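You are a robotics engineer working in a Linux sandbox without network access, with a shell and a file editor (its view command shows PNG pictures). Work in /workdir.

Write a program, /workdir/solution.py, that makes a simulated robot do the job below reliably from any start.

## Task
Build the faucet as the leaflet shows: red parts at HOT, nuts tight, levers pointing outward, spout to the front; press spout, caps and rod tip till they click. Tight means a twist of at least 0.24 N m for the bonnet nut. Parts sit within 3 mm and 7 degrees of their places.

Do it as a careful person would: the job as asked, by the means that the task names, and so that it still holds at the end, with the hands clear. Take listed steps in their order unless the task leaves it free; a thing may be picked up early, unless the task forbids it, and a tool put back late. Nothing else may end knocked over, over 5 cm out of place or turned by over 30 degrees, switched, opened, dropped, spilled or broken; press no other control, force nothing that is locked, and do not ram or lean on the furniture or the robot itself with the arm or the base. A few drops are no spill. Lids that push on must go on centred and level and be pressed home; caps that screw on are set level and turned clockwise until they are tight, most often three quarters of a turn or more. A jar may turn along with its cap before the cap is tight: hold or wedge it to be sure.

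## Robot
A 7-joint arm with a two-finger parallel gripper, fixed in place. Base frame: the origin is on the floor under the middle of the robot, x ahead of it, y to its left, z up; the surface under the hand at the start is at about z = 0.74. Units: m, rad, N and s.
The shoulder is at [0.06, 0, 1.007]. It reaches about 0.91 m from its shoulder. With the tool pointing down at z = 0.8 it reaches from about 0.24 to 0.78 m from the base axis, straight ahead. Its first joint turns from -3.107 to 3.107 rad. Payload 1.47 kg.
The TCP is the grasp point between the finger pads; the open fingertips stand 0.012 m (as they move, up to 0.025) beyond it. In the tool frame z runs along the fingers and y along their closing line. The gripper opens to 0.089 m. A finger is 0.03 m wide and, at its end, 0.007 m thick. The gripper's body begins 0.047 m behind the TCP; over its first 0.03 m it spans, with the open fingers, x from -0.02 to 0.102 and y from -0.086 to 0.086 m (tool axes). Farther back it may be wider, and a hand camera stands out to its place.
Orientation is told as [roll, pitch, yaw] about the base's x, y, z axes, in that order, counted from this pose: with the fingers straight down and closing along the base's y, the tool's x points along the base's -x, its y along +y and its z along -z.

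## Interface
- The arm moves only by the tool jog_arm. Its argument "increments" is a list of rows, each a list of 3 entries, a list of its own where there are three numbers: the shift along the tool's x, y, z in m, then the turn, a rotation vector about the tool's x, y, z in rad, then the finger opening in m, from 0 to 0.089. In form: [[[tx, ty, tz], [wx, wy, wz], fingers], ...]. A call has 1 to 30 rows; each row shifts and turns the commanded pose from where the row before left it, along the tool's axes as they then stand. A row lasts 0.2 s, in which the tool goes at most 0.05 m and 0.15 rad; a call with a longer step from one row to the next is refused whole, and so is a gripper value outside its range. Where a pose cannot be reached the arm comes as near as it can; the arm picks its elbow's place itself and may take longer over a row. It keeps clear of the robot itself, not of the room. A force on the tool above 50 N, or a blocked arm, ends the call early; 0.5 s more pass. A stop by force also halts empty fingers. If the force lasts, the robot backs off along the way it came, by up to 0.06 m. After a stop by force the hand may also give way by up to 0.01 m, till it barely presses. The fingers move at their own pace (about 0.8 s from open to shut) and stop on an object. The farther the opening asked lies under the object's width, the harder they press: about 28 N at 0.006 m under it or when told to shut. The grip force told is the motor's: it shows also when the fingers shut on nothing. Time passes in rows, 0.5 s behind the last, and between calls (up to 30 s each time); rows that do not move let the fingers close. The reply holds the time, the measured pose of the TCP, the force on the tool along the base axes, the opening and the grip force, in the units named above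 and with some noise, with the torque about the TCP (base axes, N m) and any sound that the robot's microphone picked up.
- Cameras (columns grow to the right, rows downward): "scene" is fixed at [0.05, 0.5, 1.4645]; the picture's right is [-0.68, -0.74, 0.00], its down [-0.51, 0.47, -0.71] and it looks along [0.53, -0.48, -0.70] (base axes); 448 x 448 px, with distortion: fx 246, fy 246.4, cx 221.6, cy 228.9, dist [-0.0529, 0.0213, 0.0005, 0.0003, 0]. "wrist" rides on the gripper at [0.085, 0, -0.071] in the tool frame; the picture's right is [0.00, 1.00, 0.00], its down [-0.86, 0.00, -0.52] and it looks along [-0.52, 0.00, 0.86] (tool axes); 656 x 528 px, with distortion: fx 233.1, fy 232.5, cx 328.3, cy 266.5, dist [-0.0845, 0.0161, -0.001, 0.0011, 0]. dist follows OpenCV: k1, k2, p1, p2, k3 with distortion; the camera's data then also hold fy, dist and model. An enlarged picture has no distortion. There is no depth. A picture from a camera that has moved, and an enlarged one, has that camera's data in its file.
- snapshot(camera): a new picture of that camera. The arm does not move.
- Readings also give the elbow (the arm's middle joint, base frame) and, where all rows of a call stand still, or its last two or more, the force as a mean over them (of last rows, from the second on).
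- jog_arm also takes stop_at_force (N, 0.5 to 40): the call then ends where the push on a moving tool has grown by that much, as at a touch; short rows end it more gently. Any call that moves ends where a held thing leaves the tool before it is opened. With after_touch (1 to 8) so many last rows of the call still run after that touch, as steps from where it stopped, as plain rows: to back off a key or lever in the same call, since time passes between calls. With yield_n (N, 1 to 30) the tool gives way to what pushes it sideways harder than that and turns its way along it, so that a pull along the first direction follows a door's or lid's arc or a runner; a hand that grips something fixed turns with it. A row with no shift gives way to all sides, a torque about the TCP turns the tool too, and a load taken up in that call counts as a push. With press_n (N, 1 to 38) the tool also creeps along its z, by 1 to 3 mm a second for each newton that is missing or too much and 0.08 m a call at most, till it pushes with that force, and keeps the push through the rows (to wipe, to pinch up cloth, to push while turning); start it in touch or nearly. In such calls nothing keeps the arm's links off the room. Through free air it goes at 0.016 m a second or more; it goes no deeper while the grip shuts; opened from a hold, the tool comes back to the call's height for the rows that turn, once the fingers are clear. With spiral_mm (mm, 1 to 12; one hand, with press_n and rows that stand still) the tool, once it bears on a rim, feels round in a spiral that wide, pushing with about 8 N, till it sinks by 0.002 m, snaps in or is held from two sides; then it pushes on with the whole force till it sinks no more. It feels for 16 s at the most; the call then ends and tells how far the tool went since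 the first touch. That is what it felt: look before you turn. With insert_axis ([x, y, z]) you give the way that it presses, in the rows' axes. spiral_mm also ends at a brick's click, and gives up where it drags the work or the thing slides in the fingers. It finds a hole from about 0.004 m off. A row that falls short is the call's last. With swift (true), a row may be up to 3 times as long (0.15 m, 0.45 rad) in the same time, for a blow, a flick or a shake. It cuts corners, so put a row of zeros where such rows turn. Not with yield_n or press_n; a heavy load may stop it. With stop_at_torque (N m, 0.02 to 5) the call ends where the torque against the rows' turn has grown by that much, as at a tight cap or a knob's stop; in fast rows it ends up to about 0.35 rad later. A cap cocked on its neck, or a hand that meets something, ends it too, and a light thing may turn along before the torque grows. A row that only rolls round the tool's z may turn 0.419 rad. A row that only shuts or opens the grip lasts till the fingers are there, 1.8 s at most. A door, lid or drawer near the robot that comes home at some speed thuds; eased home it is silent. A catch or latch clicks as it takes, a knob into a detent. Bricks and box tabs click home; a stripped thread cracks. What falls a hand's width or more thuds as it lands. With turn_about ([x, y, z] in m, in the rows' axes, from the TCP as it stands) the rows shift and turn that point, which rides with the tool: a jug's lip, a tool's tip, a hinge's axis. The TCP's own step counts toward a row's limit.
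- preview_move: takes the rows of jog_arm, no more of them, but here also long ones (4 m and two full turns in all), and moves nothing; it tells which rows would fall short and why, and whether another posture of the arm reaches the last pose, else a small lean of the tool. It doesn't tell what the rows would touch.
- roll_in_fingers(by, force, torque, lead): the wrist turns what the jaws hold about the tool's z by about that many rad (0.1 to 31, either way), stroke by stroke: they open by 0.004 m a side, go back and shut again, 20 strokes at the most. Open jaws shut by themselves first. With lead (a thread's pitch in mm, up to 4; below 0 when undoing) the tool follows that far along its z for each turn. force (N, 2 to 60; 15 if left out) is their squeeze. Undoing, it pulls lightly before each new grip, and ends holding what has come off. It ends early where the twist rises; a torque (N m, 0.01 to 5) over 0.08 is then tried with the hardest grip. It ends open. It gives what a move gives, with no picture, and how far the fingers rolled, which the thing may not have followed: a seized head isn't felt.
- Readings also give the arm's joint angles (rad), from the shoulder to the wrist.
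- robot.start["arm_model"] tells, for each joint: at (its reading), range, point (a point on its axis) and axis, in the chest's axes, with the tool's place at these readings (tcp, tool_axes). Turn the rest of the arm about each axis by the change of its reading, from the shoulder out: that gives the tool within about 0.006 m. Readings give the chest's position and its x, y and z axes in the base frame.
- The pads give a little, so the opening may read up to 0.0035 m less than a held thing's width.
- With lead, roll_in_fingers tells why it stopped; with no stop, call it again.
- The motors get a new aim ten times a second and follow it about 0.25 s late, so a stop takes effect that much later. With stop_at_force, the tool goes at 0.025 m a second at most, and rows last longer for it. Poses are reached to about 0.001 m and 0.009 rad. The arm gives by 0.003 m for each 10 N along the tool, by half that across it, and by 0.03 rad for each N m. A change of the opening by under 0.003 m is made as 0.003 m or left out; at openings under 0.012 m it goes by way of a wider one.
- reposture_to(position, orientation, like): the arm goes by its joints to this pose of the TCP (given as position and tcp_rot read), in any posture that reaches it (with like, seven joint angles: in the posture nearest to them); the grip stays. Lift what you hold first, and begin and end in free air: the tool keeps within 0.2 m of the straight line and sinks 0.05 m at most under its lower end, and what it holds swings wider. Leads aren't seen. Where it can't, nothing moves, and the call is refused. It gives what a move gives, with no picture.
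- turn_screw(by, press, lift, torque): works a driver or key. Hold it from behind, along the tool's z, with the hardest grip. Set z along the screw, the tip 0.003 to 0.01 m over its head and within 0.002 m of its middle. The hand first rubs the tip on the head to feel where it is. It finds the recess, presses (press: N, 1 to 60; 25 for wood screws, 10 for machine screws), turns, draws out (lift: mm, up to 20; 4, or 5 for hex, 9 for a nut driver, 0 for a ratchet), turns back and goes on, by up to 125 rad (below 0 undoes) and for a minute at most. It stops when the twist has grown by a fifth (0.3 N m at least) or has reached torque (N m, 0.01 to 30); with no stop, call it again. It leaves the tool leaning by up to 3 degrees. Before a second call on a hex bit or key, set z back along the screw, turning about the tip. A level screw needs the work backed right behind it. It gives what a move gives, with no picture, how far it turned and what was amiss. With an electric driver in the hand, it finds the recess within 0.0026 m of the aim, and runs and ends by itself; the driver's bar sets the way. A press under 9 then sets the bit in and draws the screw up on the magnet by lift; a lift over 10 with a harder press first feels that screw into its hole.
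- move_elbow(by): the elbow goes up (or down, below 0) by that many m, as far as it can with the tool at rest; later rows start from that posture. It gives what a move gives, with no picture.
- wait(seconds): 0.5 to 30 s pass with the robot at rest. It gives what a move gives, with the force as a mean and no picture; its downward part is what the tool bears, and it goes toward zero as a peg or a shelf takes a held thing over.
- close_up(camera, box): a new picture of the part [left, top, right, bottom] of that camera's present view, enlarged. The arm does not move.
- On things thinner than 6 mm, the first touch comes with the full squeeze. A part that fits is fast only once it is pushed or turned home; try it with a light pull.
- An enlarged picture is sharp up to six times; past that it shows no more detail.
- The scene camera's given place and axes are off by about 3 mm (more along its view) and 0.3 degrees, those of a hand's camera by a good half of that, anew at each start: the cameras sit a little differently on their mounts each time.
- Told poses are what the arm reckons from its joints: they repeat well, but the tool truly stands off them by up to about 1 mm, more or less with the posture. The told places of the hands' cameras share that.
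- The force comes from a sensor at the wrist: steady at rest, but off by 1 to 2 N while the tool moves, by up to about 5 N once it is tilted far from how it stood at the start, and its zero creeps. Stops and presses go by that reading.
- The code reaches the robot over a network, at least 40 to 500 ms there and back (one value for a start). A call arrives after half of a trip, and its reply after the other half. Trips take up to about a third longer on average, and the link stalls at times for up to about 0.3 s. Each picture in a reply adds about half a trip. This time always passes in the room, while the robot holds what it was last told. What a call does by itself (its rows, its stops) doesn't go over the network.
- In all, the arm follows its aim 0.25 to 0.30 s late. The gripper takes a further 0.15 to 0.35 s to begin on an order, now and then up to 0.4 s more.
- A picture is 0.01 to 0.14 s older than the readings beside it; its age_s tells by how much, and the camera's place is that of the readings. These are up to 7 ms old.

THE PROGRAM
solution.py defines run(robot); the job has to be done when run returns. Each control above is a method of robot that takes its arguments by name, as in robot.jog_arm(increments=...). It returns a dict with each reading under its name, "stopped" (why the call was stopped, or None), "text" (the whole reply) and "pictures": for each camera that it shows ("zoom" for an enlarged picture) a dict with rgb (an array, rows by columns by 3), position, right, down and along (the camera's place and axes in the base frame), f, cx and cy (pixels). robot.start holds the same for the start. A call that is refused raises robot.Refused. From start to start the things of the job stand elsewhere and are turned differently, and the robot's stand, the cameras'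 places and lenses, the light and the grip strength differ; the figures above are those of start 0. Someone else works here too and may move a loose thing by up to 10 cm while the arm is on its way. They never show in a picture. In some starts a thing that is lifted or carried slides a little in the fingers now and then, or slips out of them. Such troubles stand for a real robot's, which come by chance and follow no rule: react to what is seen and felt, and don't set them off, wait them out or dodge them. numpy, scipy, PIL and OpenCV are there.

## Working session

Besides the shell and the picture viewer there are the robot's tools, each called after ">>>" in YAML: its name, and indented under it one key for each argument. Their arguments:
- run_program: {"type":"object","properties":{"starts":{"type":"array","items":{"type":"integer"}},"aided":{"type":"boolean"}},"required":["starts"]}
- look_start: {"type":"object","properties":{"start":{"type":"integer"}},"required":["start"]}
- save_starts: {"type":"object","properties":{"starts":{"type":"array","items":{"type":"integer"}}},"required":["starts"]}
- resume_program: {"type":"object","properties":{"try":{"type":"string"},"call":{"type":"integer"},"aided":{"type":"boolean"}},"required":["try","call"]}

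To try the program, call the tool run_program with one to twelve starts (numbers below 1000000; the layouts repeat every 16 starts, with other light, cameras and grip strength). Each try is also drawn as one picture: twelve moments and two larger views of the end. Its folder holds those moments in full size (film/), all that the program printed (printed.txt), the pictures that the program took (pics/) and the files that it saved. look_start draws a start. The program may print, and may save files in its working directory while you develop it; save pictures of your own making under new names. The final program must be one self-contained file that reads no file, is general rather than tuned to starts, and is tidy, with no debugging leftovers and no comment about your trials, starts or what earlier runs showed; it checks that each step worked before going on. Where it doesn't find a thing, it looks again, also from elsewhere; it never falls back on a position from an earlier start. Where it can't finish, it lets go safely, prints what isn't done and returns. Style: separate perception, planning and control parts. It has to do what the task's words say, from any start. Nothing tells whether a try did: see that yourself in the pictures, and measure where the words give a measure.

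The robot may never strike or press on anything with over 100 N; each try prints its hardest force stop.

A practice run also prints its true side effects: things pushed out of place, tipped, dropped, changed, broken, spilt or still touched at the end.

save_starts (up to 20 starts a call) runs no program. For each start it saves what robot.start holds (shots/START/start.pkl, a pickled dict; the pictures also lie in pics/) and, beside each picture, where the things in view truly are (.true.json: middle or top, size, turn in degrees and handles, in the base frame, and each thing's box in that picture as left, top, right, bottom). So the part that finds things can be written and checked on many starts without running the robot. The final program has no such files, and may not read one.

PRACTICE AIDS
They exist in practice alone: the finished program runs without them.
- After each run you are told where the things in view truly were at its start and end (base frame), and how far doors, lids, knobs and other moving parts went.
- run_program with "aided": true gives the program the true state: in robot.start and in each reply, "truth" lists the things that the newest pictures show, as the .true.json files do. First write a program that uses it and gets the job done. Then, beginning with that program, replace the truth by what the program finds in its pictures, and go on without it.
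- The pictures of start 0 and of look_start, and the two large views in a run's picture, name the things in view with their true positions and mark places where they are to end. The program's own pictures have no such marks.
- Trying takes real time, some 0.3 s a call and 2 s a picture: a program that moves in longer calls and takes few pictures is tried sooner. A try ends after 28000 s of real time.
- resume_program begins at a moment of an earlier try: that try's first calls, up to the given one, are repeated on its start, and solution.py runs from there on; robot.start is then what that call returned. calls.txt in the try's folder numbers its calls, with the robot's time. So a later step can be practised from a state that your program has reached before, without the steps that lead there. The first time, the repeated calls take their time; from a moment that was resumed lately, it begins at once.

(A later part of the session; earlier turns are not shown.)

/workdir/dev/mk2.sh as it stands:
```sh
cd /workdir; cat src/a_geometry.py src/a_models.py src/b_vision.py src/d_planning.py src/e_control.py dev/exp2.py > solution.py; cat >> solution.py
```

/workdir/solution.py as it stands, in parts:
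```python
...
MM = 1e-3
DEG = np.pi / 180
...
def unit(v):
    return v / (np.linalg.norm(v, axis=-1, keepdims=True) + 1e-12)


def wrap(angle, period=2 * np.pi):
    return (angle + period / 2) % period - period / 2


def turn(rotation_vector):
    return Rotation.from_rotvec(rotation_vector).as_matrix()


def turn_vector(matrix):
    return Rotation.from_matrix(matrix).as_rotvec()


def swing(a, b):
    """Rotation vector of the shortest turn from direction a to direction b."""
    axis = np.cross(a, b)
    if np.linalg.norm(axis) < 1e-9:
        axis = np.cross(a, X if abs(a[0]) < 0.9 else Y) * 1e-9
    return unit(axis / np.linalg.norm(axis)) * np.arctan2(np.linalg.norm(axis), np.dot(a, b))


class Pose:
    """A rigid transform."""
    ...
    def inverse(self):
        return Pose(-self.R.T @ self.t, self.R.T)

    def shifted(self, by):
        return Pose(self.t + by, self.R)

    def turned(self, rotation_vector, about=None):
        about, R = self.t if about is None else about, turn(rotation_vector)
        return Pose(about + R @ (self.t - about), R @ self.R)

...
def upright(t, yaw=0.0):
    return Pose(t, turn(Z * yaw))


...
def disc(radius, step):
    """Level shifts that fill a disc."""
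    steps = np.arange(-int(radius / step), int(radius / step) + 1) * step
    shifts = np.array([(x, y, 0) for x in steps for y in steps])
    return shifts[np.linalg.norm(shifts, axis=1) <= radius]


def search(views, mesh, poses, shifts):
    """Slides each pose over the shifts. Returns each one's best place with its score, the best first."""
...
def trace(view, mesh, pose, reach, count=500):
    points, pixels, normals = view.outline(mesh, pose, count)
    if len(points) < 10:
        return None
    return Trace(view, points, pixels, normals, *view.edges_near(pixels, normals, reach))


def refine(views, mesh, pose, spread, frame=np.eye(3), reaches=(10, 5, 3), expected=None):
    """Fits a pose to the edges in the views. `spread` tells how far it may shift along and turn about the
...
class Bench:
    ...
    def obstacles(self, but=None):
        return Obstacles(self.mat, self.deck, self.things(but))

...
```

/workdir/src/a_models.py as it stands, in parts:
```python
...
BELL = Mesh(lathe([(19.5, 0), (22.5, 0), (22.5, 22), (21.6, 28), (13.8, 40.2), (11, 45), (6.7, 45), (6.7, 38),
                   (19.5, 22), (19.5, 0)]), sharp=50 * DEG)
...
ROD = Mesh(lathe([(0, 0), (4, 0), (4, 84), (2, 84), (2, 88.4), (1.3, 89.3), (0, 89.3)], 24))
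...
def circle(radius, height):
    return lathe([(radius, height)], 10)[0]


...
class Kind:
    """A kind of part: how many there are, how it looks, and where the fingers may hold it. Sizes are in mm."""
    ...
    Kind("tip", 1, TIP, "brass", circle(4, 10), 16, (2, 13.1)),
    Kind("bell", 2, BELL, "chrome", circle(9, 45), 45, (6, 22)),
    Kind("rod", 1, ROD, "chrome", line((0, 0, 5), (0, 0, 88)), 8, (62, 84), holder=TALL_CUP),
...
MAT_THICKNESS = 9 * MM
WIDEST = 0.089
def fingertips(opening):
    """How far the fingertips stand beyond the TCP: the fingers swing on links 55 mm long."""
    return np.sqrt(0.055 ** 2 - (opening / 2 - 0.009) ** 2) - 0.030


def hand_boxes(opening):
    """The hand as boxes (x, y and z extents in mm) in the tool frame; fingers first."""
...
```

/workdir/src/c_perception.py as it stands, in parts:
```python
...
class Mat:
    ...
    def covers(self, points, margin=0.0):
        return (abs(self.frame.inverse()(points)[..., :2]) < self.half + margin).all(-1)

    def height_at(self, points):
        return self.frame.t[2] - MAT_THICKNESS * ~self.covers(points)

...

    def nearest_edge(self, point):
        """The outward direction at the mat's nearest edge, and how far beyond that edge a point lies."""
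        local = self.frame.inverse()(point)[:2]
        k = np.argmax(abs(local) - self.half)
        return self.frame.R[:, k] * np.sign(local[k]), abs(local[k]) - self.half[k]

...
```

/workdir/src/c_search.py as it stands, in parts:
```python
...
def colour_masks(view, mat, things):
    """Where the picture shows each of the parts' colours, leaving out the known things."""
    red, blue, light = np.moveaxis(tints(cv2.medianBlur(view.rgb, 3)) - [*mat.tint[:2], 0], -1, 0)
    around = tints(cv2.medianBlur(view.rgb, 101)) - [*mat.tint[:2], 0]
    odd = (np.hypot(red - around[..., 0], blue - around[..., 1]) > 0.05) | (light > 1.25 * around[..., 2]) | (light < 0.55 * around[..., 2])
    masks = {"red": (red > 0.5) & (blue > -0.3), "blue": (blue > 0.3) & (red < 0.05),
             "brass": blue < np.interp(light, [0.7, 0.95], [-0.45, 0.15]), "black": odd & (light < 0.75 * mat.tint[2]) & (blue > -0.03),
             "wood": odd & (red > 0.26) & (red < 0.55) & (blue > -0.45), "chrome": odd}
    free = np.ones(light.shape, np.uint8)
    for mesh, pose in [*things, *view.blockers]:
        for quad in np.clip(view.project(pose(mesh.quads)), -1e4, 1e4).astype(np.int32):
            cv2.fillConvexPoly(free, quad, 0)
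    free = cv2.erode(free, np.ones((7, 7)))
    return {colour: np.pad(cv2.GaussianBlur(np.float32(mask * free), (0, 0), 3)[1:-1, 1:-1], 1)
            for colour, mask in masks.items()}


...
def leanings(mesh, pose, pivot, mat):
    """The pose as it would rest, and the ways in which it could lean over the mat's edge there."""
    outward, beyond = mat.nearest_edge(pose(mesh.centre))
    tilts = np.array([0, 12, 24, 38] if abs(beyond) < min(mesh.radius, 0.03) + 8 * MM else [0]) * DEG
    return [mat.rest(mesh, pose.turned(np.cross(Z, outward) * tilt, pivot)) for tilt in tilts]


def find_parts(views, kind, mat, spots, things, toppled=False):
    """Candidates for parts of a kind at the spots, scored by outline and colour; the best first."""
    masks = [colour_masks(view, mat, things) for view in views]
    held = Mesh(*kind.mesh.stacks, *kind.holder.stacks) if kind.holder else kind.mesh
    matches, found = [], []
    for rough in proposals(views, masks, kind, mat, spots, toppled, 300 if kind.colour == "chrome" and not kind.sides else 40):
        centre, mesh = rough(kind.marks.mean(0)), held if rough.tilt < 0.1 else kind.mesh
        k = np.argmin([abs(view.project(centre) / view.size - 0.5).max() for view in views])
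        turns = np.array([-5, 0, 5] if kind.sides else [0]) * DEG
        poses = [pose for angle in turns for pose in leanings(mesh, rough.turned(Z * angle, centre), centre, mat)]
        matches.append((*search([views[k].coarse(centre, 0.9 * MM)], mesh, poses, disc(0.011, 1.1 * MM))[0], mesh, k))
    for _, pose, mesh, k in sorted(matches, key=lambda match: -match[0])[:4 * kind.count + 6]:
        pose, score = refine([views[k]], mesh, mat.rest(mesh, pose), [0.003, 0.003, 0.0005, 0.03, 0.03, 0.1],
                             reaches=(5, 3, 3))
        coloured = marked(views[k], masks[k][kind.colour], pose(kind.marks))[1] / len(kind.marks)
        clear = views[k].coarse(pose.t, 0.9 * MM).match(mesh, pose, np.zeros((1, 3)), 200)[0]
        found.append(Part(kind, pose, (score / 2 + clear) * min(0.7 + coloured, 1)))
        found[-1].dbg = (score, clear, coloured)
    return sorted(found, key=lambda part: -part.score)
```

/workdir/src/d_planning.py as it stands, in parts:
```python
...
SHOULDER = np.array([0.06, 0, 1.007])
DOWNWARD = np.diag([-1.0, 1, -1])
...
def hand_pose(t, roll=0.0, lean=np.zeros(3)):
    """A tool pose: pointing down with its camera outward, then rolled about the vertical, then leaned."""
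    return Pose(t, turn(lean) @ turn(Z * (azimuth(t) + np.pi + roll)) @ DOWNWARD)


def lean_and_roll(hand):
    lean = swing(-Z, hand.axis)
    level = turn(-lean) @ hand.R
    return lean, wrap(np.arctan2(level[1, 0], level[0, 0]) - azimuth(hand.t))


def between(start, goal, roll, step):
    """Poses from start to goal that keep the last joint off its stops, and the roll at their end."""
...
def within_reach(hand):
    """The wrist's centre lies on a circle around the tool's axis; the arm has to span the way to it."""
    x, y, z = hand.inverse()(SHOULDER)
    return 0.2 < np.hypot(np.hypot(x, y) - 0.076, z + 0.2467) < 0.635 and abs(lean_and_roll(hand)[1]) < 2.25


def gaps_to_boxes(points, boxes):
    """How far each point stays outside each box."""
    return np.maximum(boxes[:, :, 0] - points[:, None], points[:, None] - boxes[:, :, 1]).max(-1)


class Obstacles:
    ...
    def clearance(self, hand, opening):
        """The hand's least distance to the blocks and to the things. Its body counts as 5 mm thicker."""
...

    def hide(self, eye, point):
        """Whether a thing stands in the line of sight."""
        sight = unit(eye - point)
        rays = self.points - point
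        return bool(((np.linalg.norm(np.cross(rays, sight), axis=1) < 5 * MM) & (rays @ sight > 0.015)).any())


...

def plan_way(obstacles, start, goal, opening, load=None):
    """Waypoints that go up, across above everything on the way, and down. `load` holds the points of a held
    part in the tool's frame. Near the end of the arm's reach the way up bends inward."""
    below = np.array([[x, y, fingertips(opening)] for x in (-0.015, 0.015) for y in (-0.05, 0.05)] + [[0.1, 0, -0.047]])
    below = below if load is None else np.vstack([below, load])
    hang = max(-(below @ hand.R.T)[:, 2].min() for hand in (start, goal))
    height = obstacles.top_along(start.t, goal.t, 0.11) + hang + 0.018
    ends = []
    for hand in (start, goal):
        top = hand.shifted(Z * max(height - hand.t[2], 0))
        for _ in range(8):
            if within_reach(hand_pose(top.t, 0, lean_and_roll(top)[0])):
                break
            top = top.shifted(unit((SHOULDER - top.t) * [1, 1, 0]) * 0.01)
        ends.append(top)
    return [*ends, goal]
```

View /tmp/a.png

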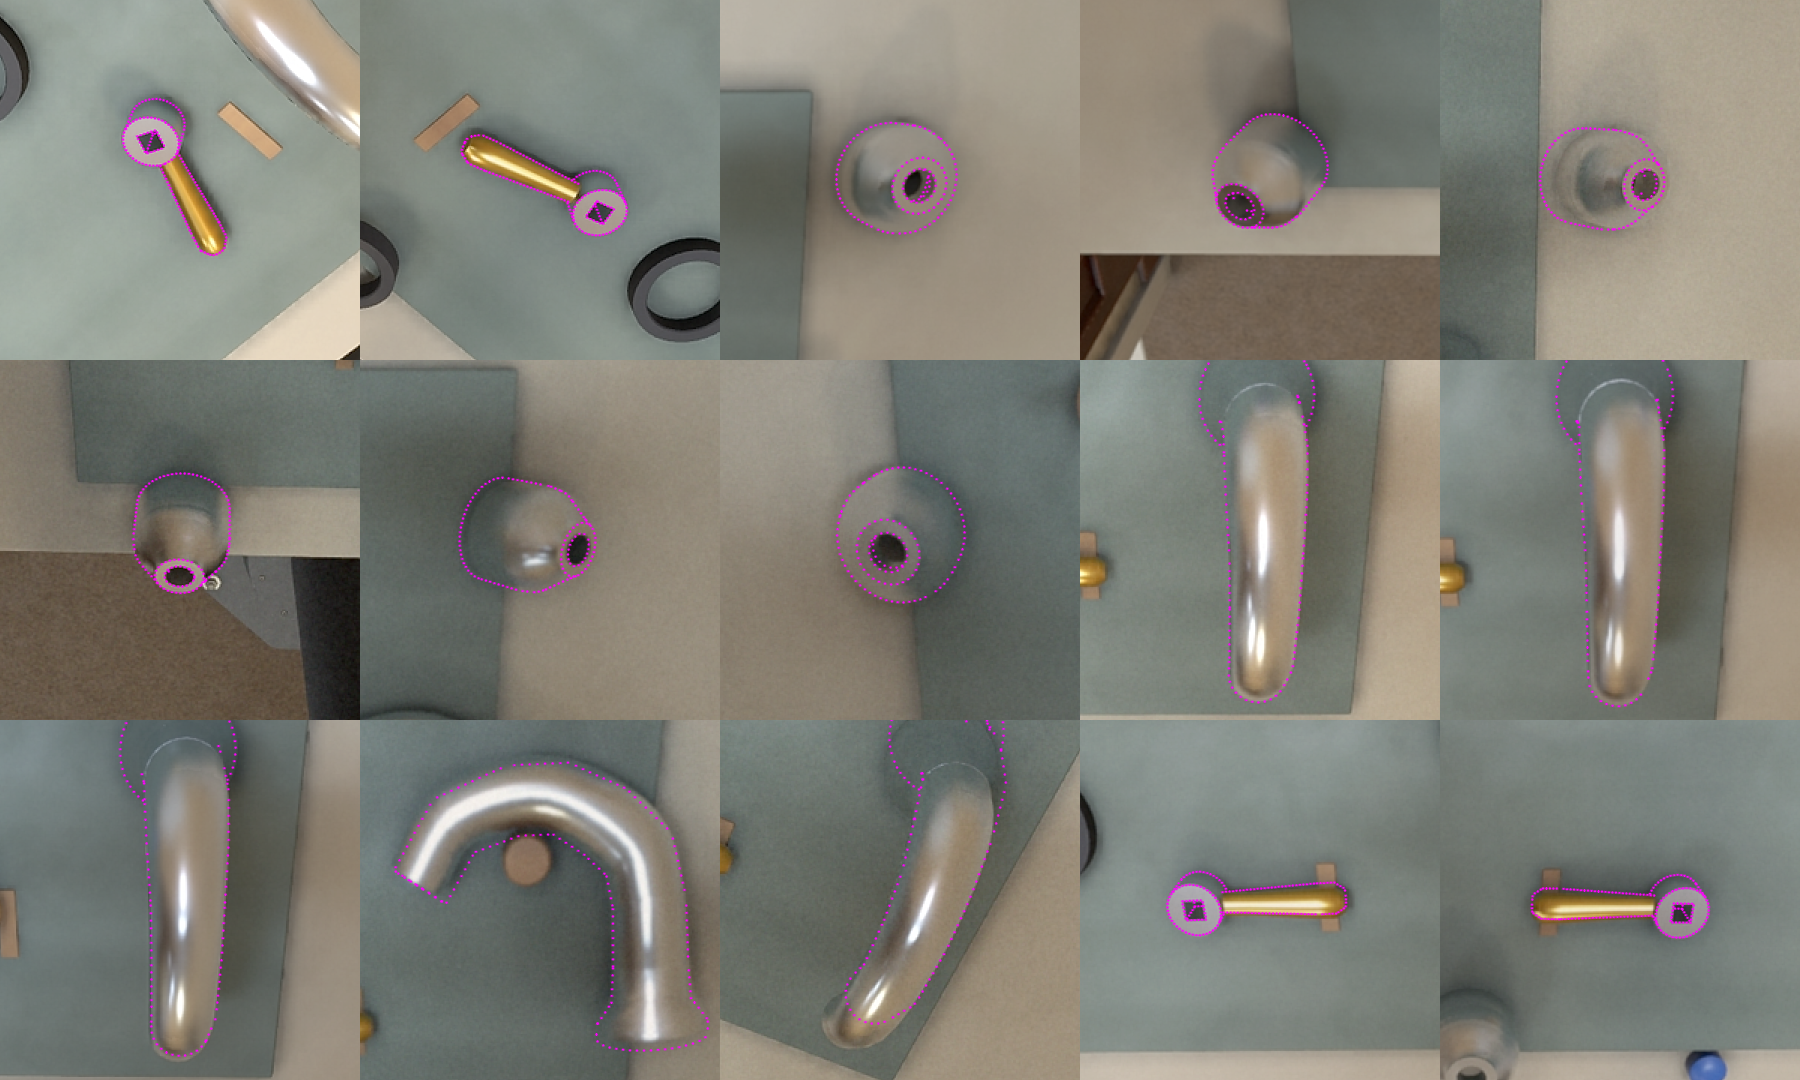

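```bash
cd /workdir && python3 - <<'EOF'
p='src/a_models.py'; s=open(p).read()
s=s.replace('''Kind("bell", 2, BELL, "chrome", circle(9, 45), 45, (6, 22)),''','''Kind("bell", 2, BELL, "dark", circle(3, 45), 45, (6, 22)),''')
open(p,'w').write(s)

p='src/c_perception.py'; s=open(p).read()
s=s.replace('''    def nearest_edge(self, point):''','''    def hover(self, mesh, pose):
        """How far a pose is from one in which the part could rest; a leaning part needs both mat and table."""
        points = pose(mesh.surface)
        gaps, covered = points[:, 2] - self.height_at(points), self.covers(points)
        if 7 * DEG < pose.tilt < 60 * DEG:
            return max(abs(gaps[side].min(initial=MAT_THICKNESS)) for side in (covered, ~covered))
        return abs(gaps.min())

    def nearest_edge(self, point):''')
open(p,'w').write(s)

p='src/c_search.py'; s=open(p).read()
s=s.replace('''             "wood": odd''','''             "dark": light < 0.75 * around[..., 2], "wood": odd''')
s=s.replace("[0, 12, 24, 38]","[0, 12, 17, 23, 31, 41]")
s=s.replace('''        matches.append((*search([views[k].coarse(centre, 0.9 * MM)], mesh, poses, disc(0.011, 1.1 * MM))[0], mesh, k))
''','''        for score, pose in search([views[k].coarse(centre, 0.9 * MM)], mesh, poses, disc(0.011, 1.1 * MM)):
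            pose = mat.rest(mesh, pose)
            if mat.hover(mesh, pose) < 3.5 * MM:
                matches.append((score, pose, mesh, k))
                break
''').replace("mesh, mat.rest(mesh, pose), [0.003, 0.003, 0.0005, 0.03, 0.03, 0.1],\n                             reaches","mesh, pose, [0.003, 0.003, 0.0005, 0.03, 0.03, 0.1], reaches")
s=s.replace('''300 if kind.colour == "chrome" and not kind.sides else 40)''','''300 if kind.mesh is ROD else 60)''')
s+='''

def fit_resting(views, kind, guess, mat):
    """The precise pose of a loose part in close pictures, and the share of its outline that was found."""
    mesh, pivot = kind.mesh, guess(kind.marks.mean(0))
    level = guess.turned(swing(guess.axis, Z), pivot) if guess.tilt < 60 * DEG else guess
    turns = np.array([-8, -4, 0, 4, 8] if kind.sides or guess.tilt > 60 * DEG else [0]) * DEG
    poses = [pose for angle in turns for pose in leanings(mesh, level.turned(Z * angle, pivot), pivot, mat)]
    coarse, fits = [view.coarse(pivot, 0.55 * MM) for view in views], []
    for _, pose in search(coarse, mesh, [guess, *poses], disc(0.012, 0.7 * MM))[:5]:
        loose = 0.06 if pose.tilt > 5 * DEG or kind.sides == 1 else 0.02
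        pose, score = refine(views, mesh, pose, [0.003, 0.003, 0.001, loose, loose, 0.1], reaches=(8, 5, 3))
        fits.append((score - max(mat.hover(mesh, pose) - 1.5 * MM, 0) / (30 * MM), pose))
    return max(fits, key=lambda fit: fit[0])[::-1]
'''
open(p,'w').write(s)

p='src/d_planning.py'; s=open(p).read()
a=s.index("    def hide(self, eye, point):"); b=s.index("def plan_way(")
s=s[:a]+'''    def hide(self, eye, point, radius):
        """Whether a thing stands in the line of sight to a ball."""
        sight = unit(eye - point)
        rays = self.points - point
        return bool(((np.linalg.norm(np.cross(rays, sight), axis=1) < 7 * MM) & (rays @ sight > radius)).any())


def plan_view(obstacles, mount, opening, point, radius, distance, roll, slant):
    """A tool pose from which the camera sees a ball, as near to the wished one as room and reach allow."""
    outward = np.cross(unit((point - SHOULDER) * [1, 1, 0]), Z)
    options = itertools.product((0, 0.2, 0.4, 0.6), (1, 1.25, 1.5), (0, 0.4, -0.4, 0.8, -0.8, 1.3, -1.3))
    fallback = None
    for lean, farther, aside in sorted(options, key=lambda o: 2 * o[0] + 3 * o[1] + abs(o[2])):
        hand = hand_pose(point, roll + aside, outward * lean)
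        hand = hand.shifted(hand.R @ (distance * farther * np.array([np.sin(slant), 0, -np.cos(slant)]) - mount.t))
        if within_reach(hand) and min(obstacles.clearance(hand, opening)) > 0.012:
            if not obstacles.hide(hand(mount.t), point, radius):
                return hand
            fallback = fallback or hand
    return fallback


def grips(kind):
    """Ways to hold a part, as the tool's pose in the part's frame, each with a cost for how poor the hold is.
    The fingers close across the part's axis; they may lean, and meet the axis off their middle."""
    low, high = kind.band
    for lean, aside, rise in itertools.product(np.array([0, 8, -8, 16, -16, 24, -24, 33, -33, 45, -45]) * DEG,
                                               (0, 6, -6, 10.5, -10.5), (0, 1.5, 3.5, 7, 12)):
        R = turn(Y * lean) @ DOWNWARD
        touching = min(high - low - rise, (15 - aside * np.sign(R[2, 0])) / (abs(R[2, 0]) + 1e-9))
        if touching > 4.4:
            grip = Pose(Z * (low + rise) * MM - R @ [aside * MM, 0, fingertips(kind.width * MM)], R)
            cost = 2.5 * abs(lean) + 0.04 * abs(aside) + 0.03 * rise + 0.15 * max(9 - touching, 0)
            for angle in np.arange(0, 360, 90 if kind.sides else 10) * DEG:
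                yield cost, upright([0, 0, 0], angle) @ grip


def fit_in(obstacles, kind, pose, grip):
    """The finger opening for taking or leaving a part with a grip, and a cost for the lack of room and for an
    awkward arm. Returns None if the hand cannot get there."""
    hand, width = pose @ grip, kind.width * MM
    if not (within_reach(hand) and within_reach(hand.shifted(Z * 0.03 - hand.axis * 0.03))):
        return None
    if obstacles.clearance(hand, width - 3 * MM)[0] < 1.2 * MM:
        return None
    options = []
    for spare, cost in ((14 * MM, 0), (8 * MM, 0.35)):
        if min(obstacles.clearance(hand, width + spare)) > 0.8 * MM:
            room = min(obstacles.clearance(hand.shifted(-hand.axis * 6 * MM), width + spare))
            options.append((cost + 0.25 * max(6 - room / MM, 0), width + spare))
    if not options:
        return None
    lean, roll = lean_and_roll(hand)
    cost, opening = min(options)
    return cost + 0.1 * abs(roll) + max(abs(roll) - 1.8, 0) + 0.5 * np.linalg.norm(lean), opening


def plan_seat(obstacles, kind, grip, seats):
    """Which of the seats suits a held part best: its cost, the seat and the opening to let go with."""
    fits = [(fit_in(obstacles, kind, seat, grip), seat) for seat in seats]
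    return min(((fit[0], seat, fit[1]) for fit, seat in fits if fit), key=lambda plan: plan[0], default=None)


@dataclass
class Transfer:
    cost: float
    grip: Pose
    opening: float


def plan_transfer(obstacles, kind, pose, seats):
    """The best way to take a part so that it can be brought to one of the seats, or None."""
    best, own = None, kind.mesh.surface
    for cost, grip in sorted(grips(kind), key=lambda item: item[0]):
        if best and cost >= best.cost:
            break
        fit = fit_in(obstacles, kind, pose, grip)
        if not fit or (best and cost + fit[0] >= best.cost):
            continue
        if min(gaps_to_boxes(grip.inverse()(own), hand_boxes(width) * MM).min()
               for width in (kind.width * MM, fit[1])) < -0.8 * MM:
            continue
        if any(fit_in(obstacles, kind, seat, grip) for seat in seats):
            best = Transfer(cost + fit[0], grip, fit[1])
    return best


'''+s[b:]
open(p,'w').write(s)
EOF
cat > src/e_control.py <<'EOF'


# ======================================================================================================
# Control
# ======================================================================================================

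class Trouble(Exception):
    """A step did not go as planned."""


class Dropped(Trouble):
    """The part has left the fingers."""


class Arm:
    """Moves the arm and the fingers, and keeps the latest readings."""
    GIVE = 0.6 * MM  # how far the tool yields to a newton

    def __init__(self, robot):
        self.robot, self.opening, self.holding, self.clicks = robot, WIDEST, None, 0
        self.zero = np.zeros(3)
        self.note(robot.start)

    def note(self, reply, aim=None):
        """Takes in a reply. The joints move in small jumps, so a small miss shifts the aim only in part."""
        self.reply, self.width = reply, reply["grip_width"]
        self.pose = Pose(reply["position"], Rotation.from_euler("xyz", reply["tcp_rot"]).as_matrix() @ DOWNWARD)
        self.force = np.array(reply.get("mean force", reply["contact_force"])) - self.zero
        self.clicks += any(word in str(reply.get("heard")) for word in ("snap", "click"))
        if aim is None or reply.get("stopped") or np.linalg.norm(self.pose.t - aim.t) > 1.3 * MM:
            self.aim = self.pose
        else:
            self.aim = aim.shifted(0.5 * (self.pose.t - aim.t)).turned(0.5 * turn_vector(self.pose.R @ aim.R.T))
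        if self.holding and self.width < max(self.holding - 6 * MM, self.holding / 2):
            self.holding = None
            raise Dropped("the part left the fingers")

    def rows(self, poses):
        return [[(a.R.T @ (b.t - a.t)).tolist(), turn_vector(a.R.T @ b.R).tolist(), float(self.opening)]
                for a, b in zip([self.aim, *poses], poses)]

    def near(self, pose, distance):
        return np.linalg.norm(self.pose.t - pose.t) < distance and np.trace(self.pose.R.T @ pose.R) > 2.998

    def follow(self, poses, **guards):
        """Runs through the poses. Returns False if the move was stopped on the way or fell short."""
        for k in range(0, len(poses), 30):
            batch = poses[k:k + 30]
            self.note(self.robot.jog_arm(increments=self.rows(batch), **guards), batch[-1])
            if self.reply["stopped"] or not self.near(batch[-1], 4 * MM):
                return False
        return True

    def path(self, *waypoints, step=0.04):
        poses, here = [], self.aim
        roll = wrap(lean_and_roll(here)[1] + self.reply["joint angles"][6]) - self.reply["joint angles"][6]
        for there in waypoints:
            leg, roll = between(here, there, roll, step)
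            poses, here = poses + leg, there
        return poses

    def move(self, *waypoints, step=0.04):
        """Moves through free air."""
        if self.follow(self.path(*waypoints, step=step)):
            return
        goal = waypoints[-1]
        if self.reply["stopped"] or np.linalg.norm(self.pose.t - goal.t) > 0.02 or not self.follow(self.path(goal)):
            raise Trouble(f"the arm fell short ({self.reply['stopped'] or 'out of reach'})")

    def settle(self, goal, point=np.zeros(3)):
        """Brings a point of the tool's frame precisely to its place, and zeroes the force there."""
        for _ in range(4):
            self.move(goal)
            miss = goal.inverse()(self.pose(point))
            if np.linalg.norm(miss[:2] - point[:2]) < 0.4 * MM and abs(miss[2] - point[2]) < 0.8 * MM:
                break
        self.zero, self.force = self.zero + self.force, np.zeros(3)

    def feel(self, goal, force=4, step=1.5 * MM):
        """Moves gently to the goal. Returns False if the tool touched something on the way."""
        return self.follow(self.path(goal, step=step), stop_at_force=force) and np.linalg.norm(self.force) < force

    def press(self, force, until=lambda: False):
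        """Pushes straight down with a rising force until `until` holds, then takes the load off again.
        Under load the arm bends outward, which the steps take back."""
        line = commanded = self.aim
        outward = unit((line.t - SHOULDER) * [1, 1, 0])
        for _ in range(14 + int(force / 2)):
            load = self.force[2]
            if load > force - 1 or until():
                break
            down = np.clip((force - load) * self.GIVE, 1 * MM, 3.5 * MM if load > 3 else 2 * MM)
            aside = 0.7 * (line.t - self.pose.t + self.force * self.GIVE) * [1, 1, 0]
            aside -= outward * 0.3 * down * (load > 1.5)
            goal = self.aim.shifted(aside - Z * down).turned(0.7 * turn_vector(line.R @ self.pose.R.T))
            commanded = commanded @ self.aim.inverse() @ goal
            self.follow(self.path(goal, step=2 * MM))
            if self.reply["stopped"]:
                commanded = self.pose
                break
        rest = line.shifted(Z * (self.pose.t[2] - line.t[2]))
        self.aim = commanded
        self.follow(self.path(rest, step=4 * MM))

    def set_fingers(self, opening):
        self.opening, self.holding = float(np.clip(opening, 0, WIDEST)), None
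        self.follow([self.aim] * 2)

    def grip(self, width):
        """Shuts the fingers. Returns whether they stopped on a thing of that width."""
        self.set_fingers(0)
        if width - 4.5 * MM < self.width < width + 1.5 * MM:
            self.holding = self.width
        return bool(self.holding)

    def screw(self, pitch, torque):
        """Turns what lies between the fingers clockwise. Returns whether it came up tight."""
        for _ in range(6):
            self.note(self.robot.roll_in_fingers(by=12, force=25, torque=torque, lead=pitch))
            self.opening = self.width
            if "twist" in str(self.reply["stopped"]) and abs(self.reply["fingers rolled"]) < 0.15:
                return True
        return False
EOF
grep -n "fingers rolled\|roll_in" -r dev/*.py runs/01[0-5]*/solution.py | head; grep -h "rolled" runs/0*/printed.txt | cut -c1-600 | head -8
```

```text
runs/010_start0/solution.py:475:        o=arm.note(robot.roll_in_fingers(by=3.14,force=25,torque=0.35,lead=1.5)); rep('roll'); nut('r')
roll t 136.7 dz -0.6 j7 2.958 F [0.3, -0.4, -0.2] T [0.06, 0.04, -0.02] 0.054 0.0 None ['fingers rolled: 3.142', 'strokes: 2'] ['stopped', 'text', 'fingers rolled', 'strokes', 'pictures']
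roll t 154.5 dz -1.3 j7 3.054 F [0.1, -0.3, -0.2] T [0.05, 0.01, -0.02] 0.054 0.1 None ['fingers rolled: 3.142', 'strokes: 2'] ['stopped', 'text', 'fingers rolled', 'strokes', 'pictures']
roll t 172.5 dz -1.9 j7 3.058 F [0.1, -0.3, -0.1] T [0.05, 0.0, -0.02] 0.054 0.0 None ['fingers rolled: 3.142', 'strokes: 2'] ['stopped', 'text', 'fingers rolled', 'strokes', 'pictures']
roll t 190.5 dz -2.6 j7 3.053 F [-0.5, -0.1, -0.1] T [0.01, -0.08, -0.01] 0.054 0.1 None ['fingers rolled: 3.142', 'strokes: 2'] ['stopped', 'text', 'fingers rolled', 'strokes', 'pictures']
roll t 209.1 dz -3.3 j7 3.065 F [-0.1, -0.6, -0.1] T [0.11, -0.03, -0.01] 0.054 0.1 None ['fingers rolled: 3.142', 'strokes: 2'] ['stopped', 'text', 'fingers rolled', 'strokes', 'pictures']
roll t 227.1 dz -3.5 j7 3.067 F [-0.1, -0.4, -0.2] T [0.05, -0.03, -0.01] 0.054 0.0 None ['fingers rolled: 3.142', 'strokes: 2'] ['stopped', 'text', 'fingers rolled', 'strokes', 'pictures']
start t 227.1 dz 0.0 j7 3.067 F [-0.1, -0.4, -0.2] T [0.05, -0.03, -0.01] 0.054 0.0 None ['fingers rolled: 3.142', 'strokes: 2'] ['stopped', 'text', 'fingers rolled', 'strokes', 'pictures', 'arm_model']
roll t 250.4 dz -0.1 j7 0.597 F [-0.2, -0.2, -0.2] T [0.04, -0.04, -0.01] 0.0544 0.0 the twist at the wrist rose to the torque asked for ['fingers rolled: 0.349', 'strokes: 2', 'stopped: the twist at the wrist rose to the torque asked for'] ['stopped', 'text', 'fingers rolled', 'strokes', 'pictures']
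```

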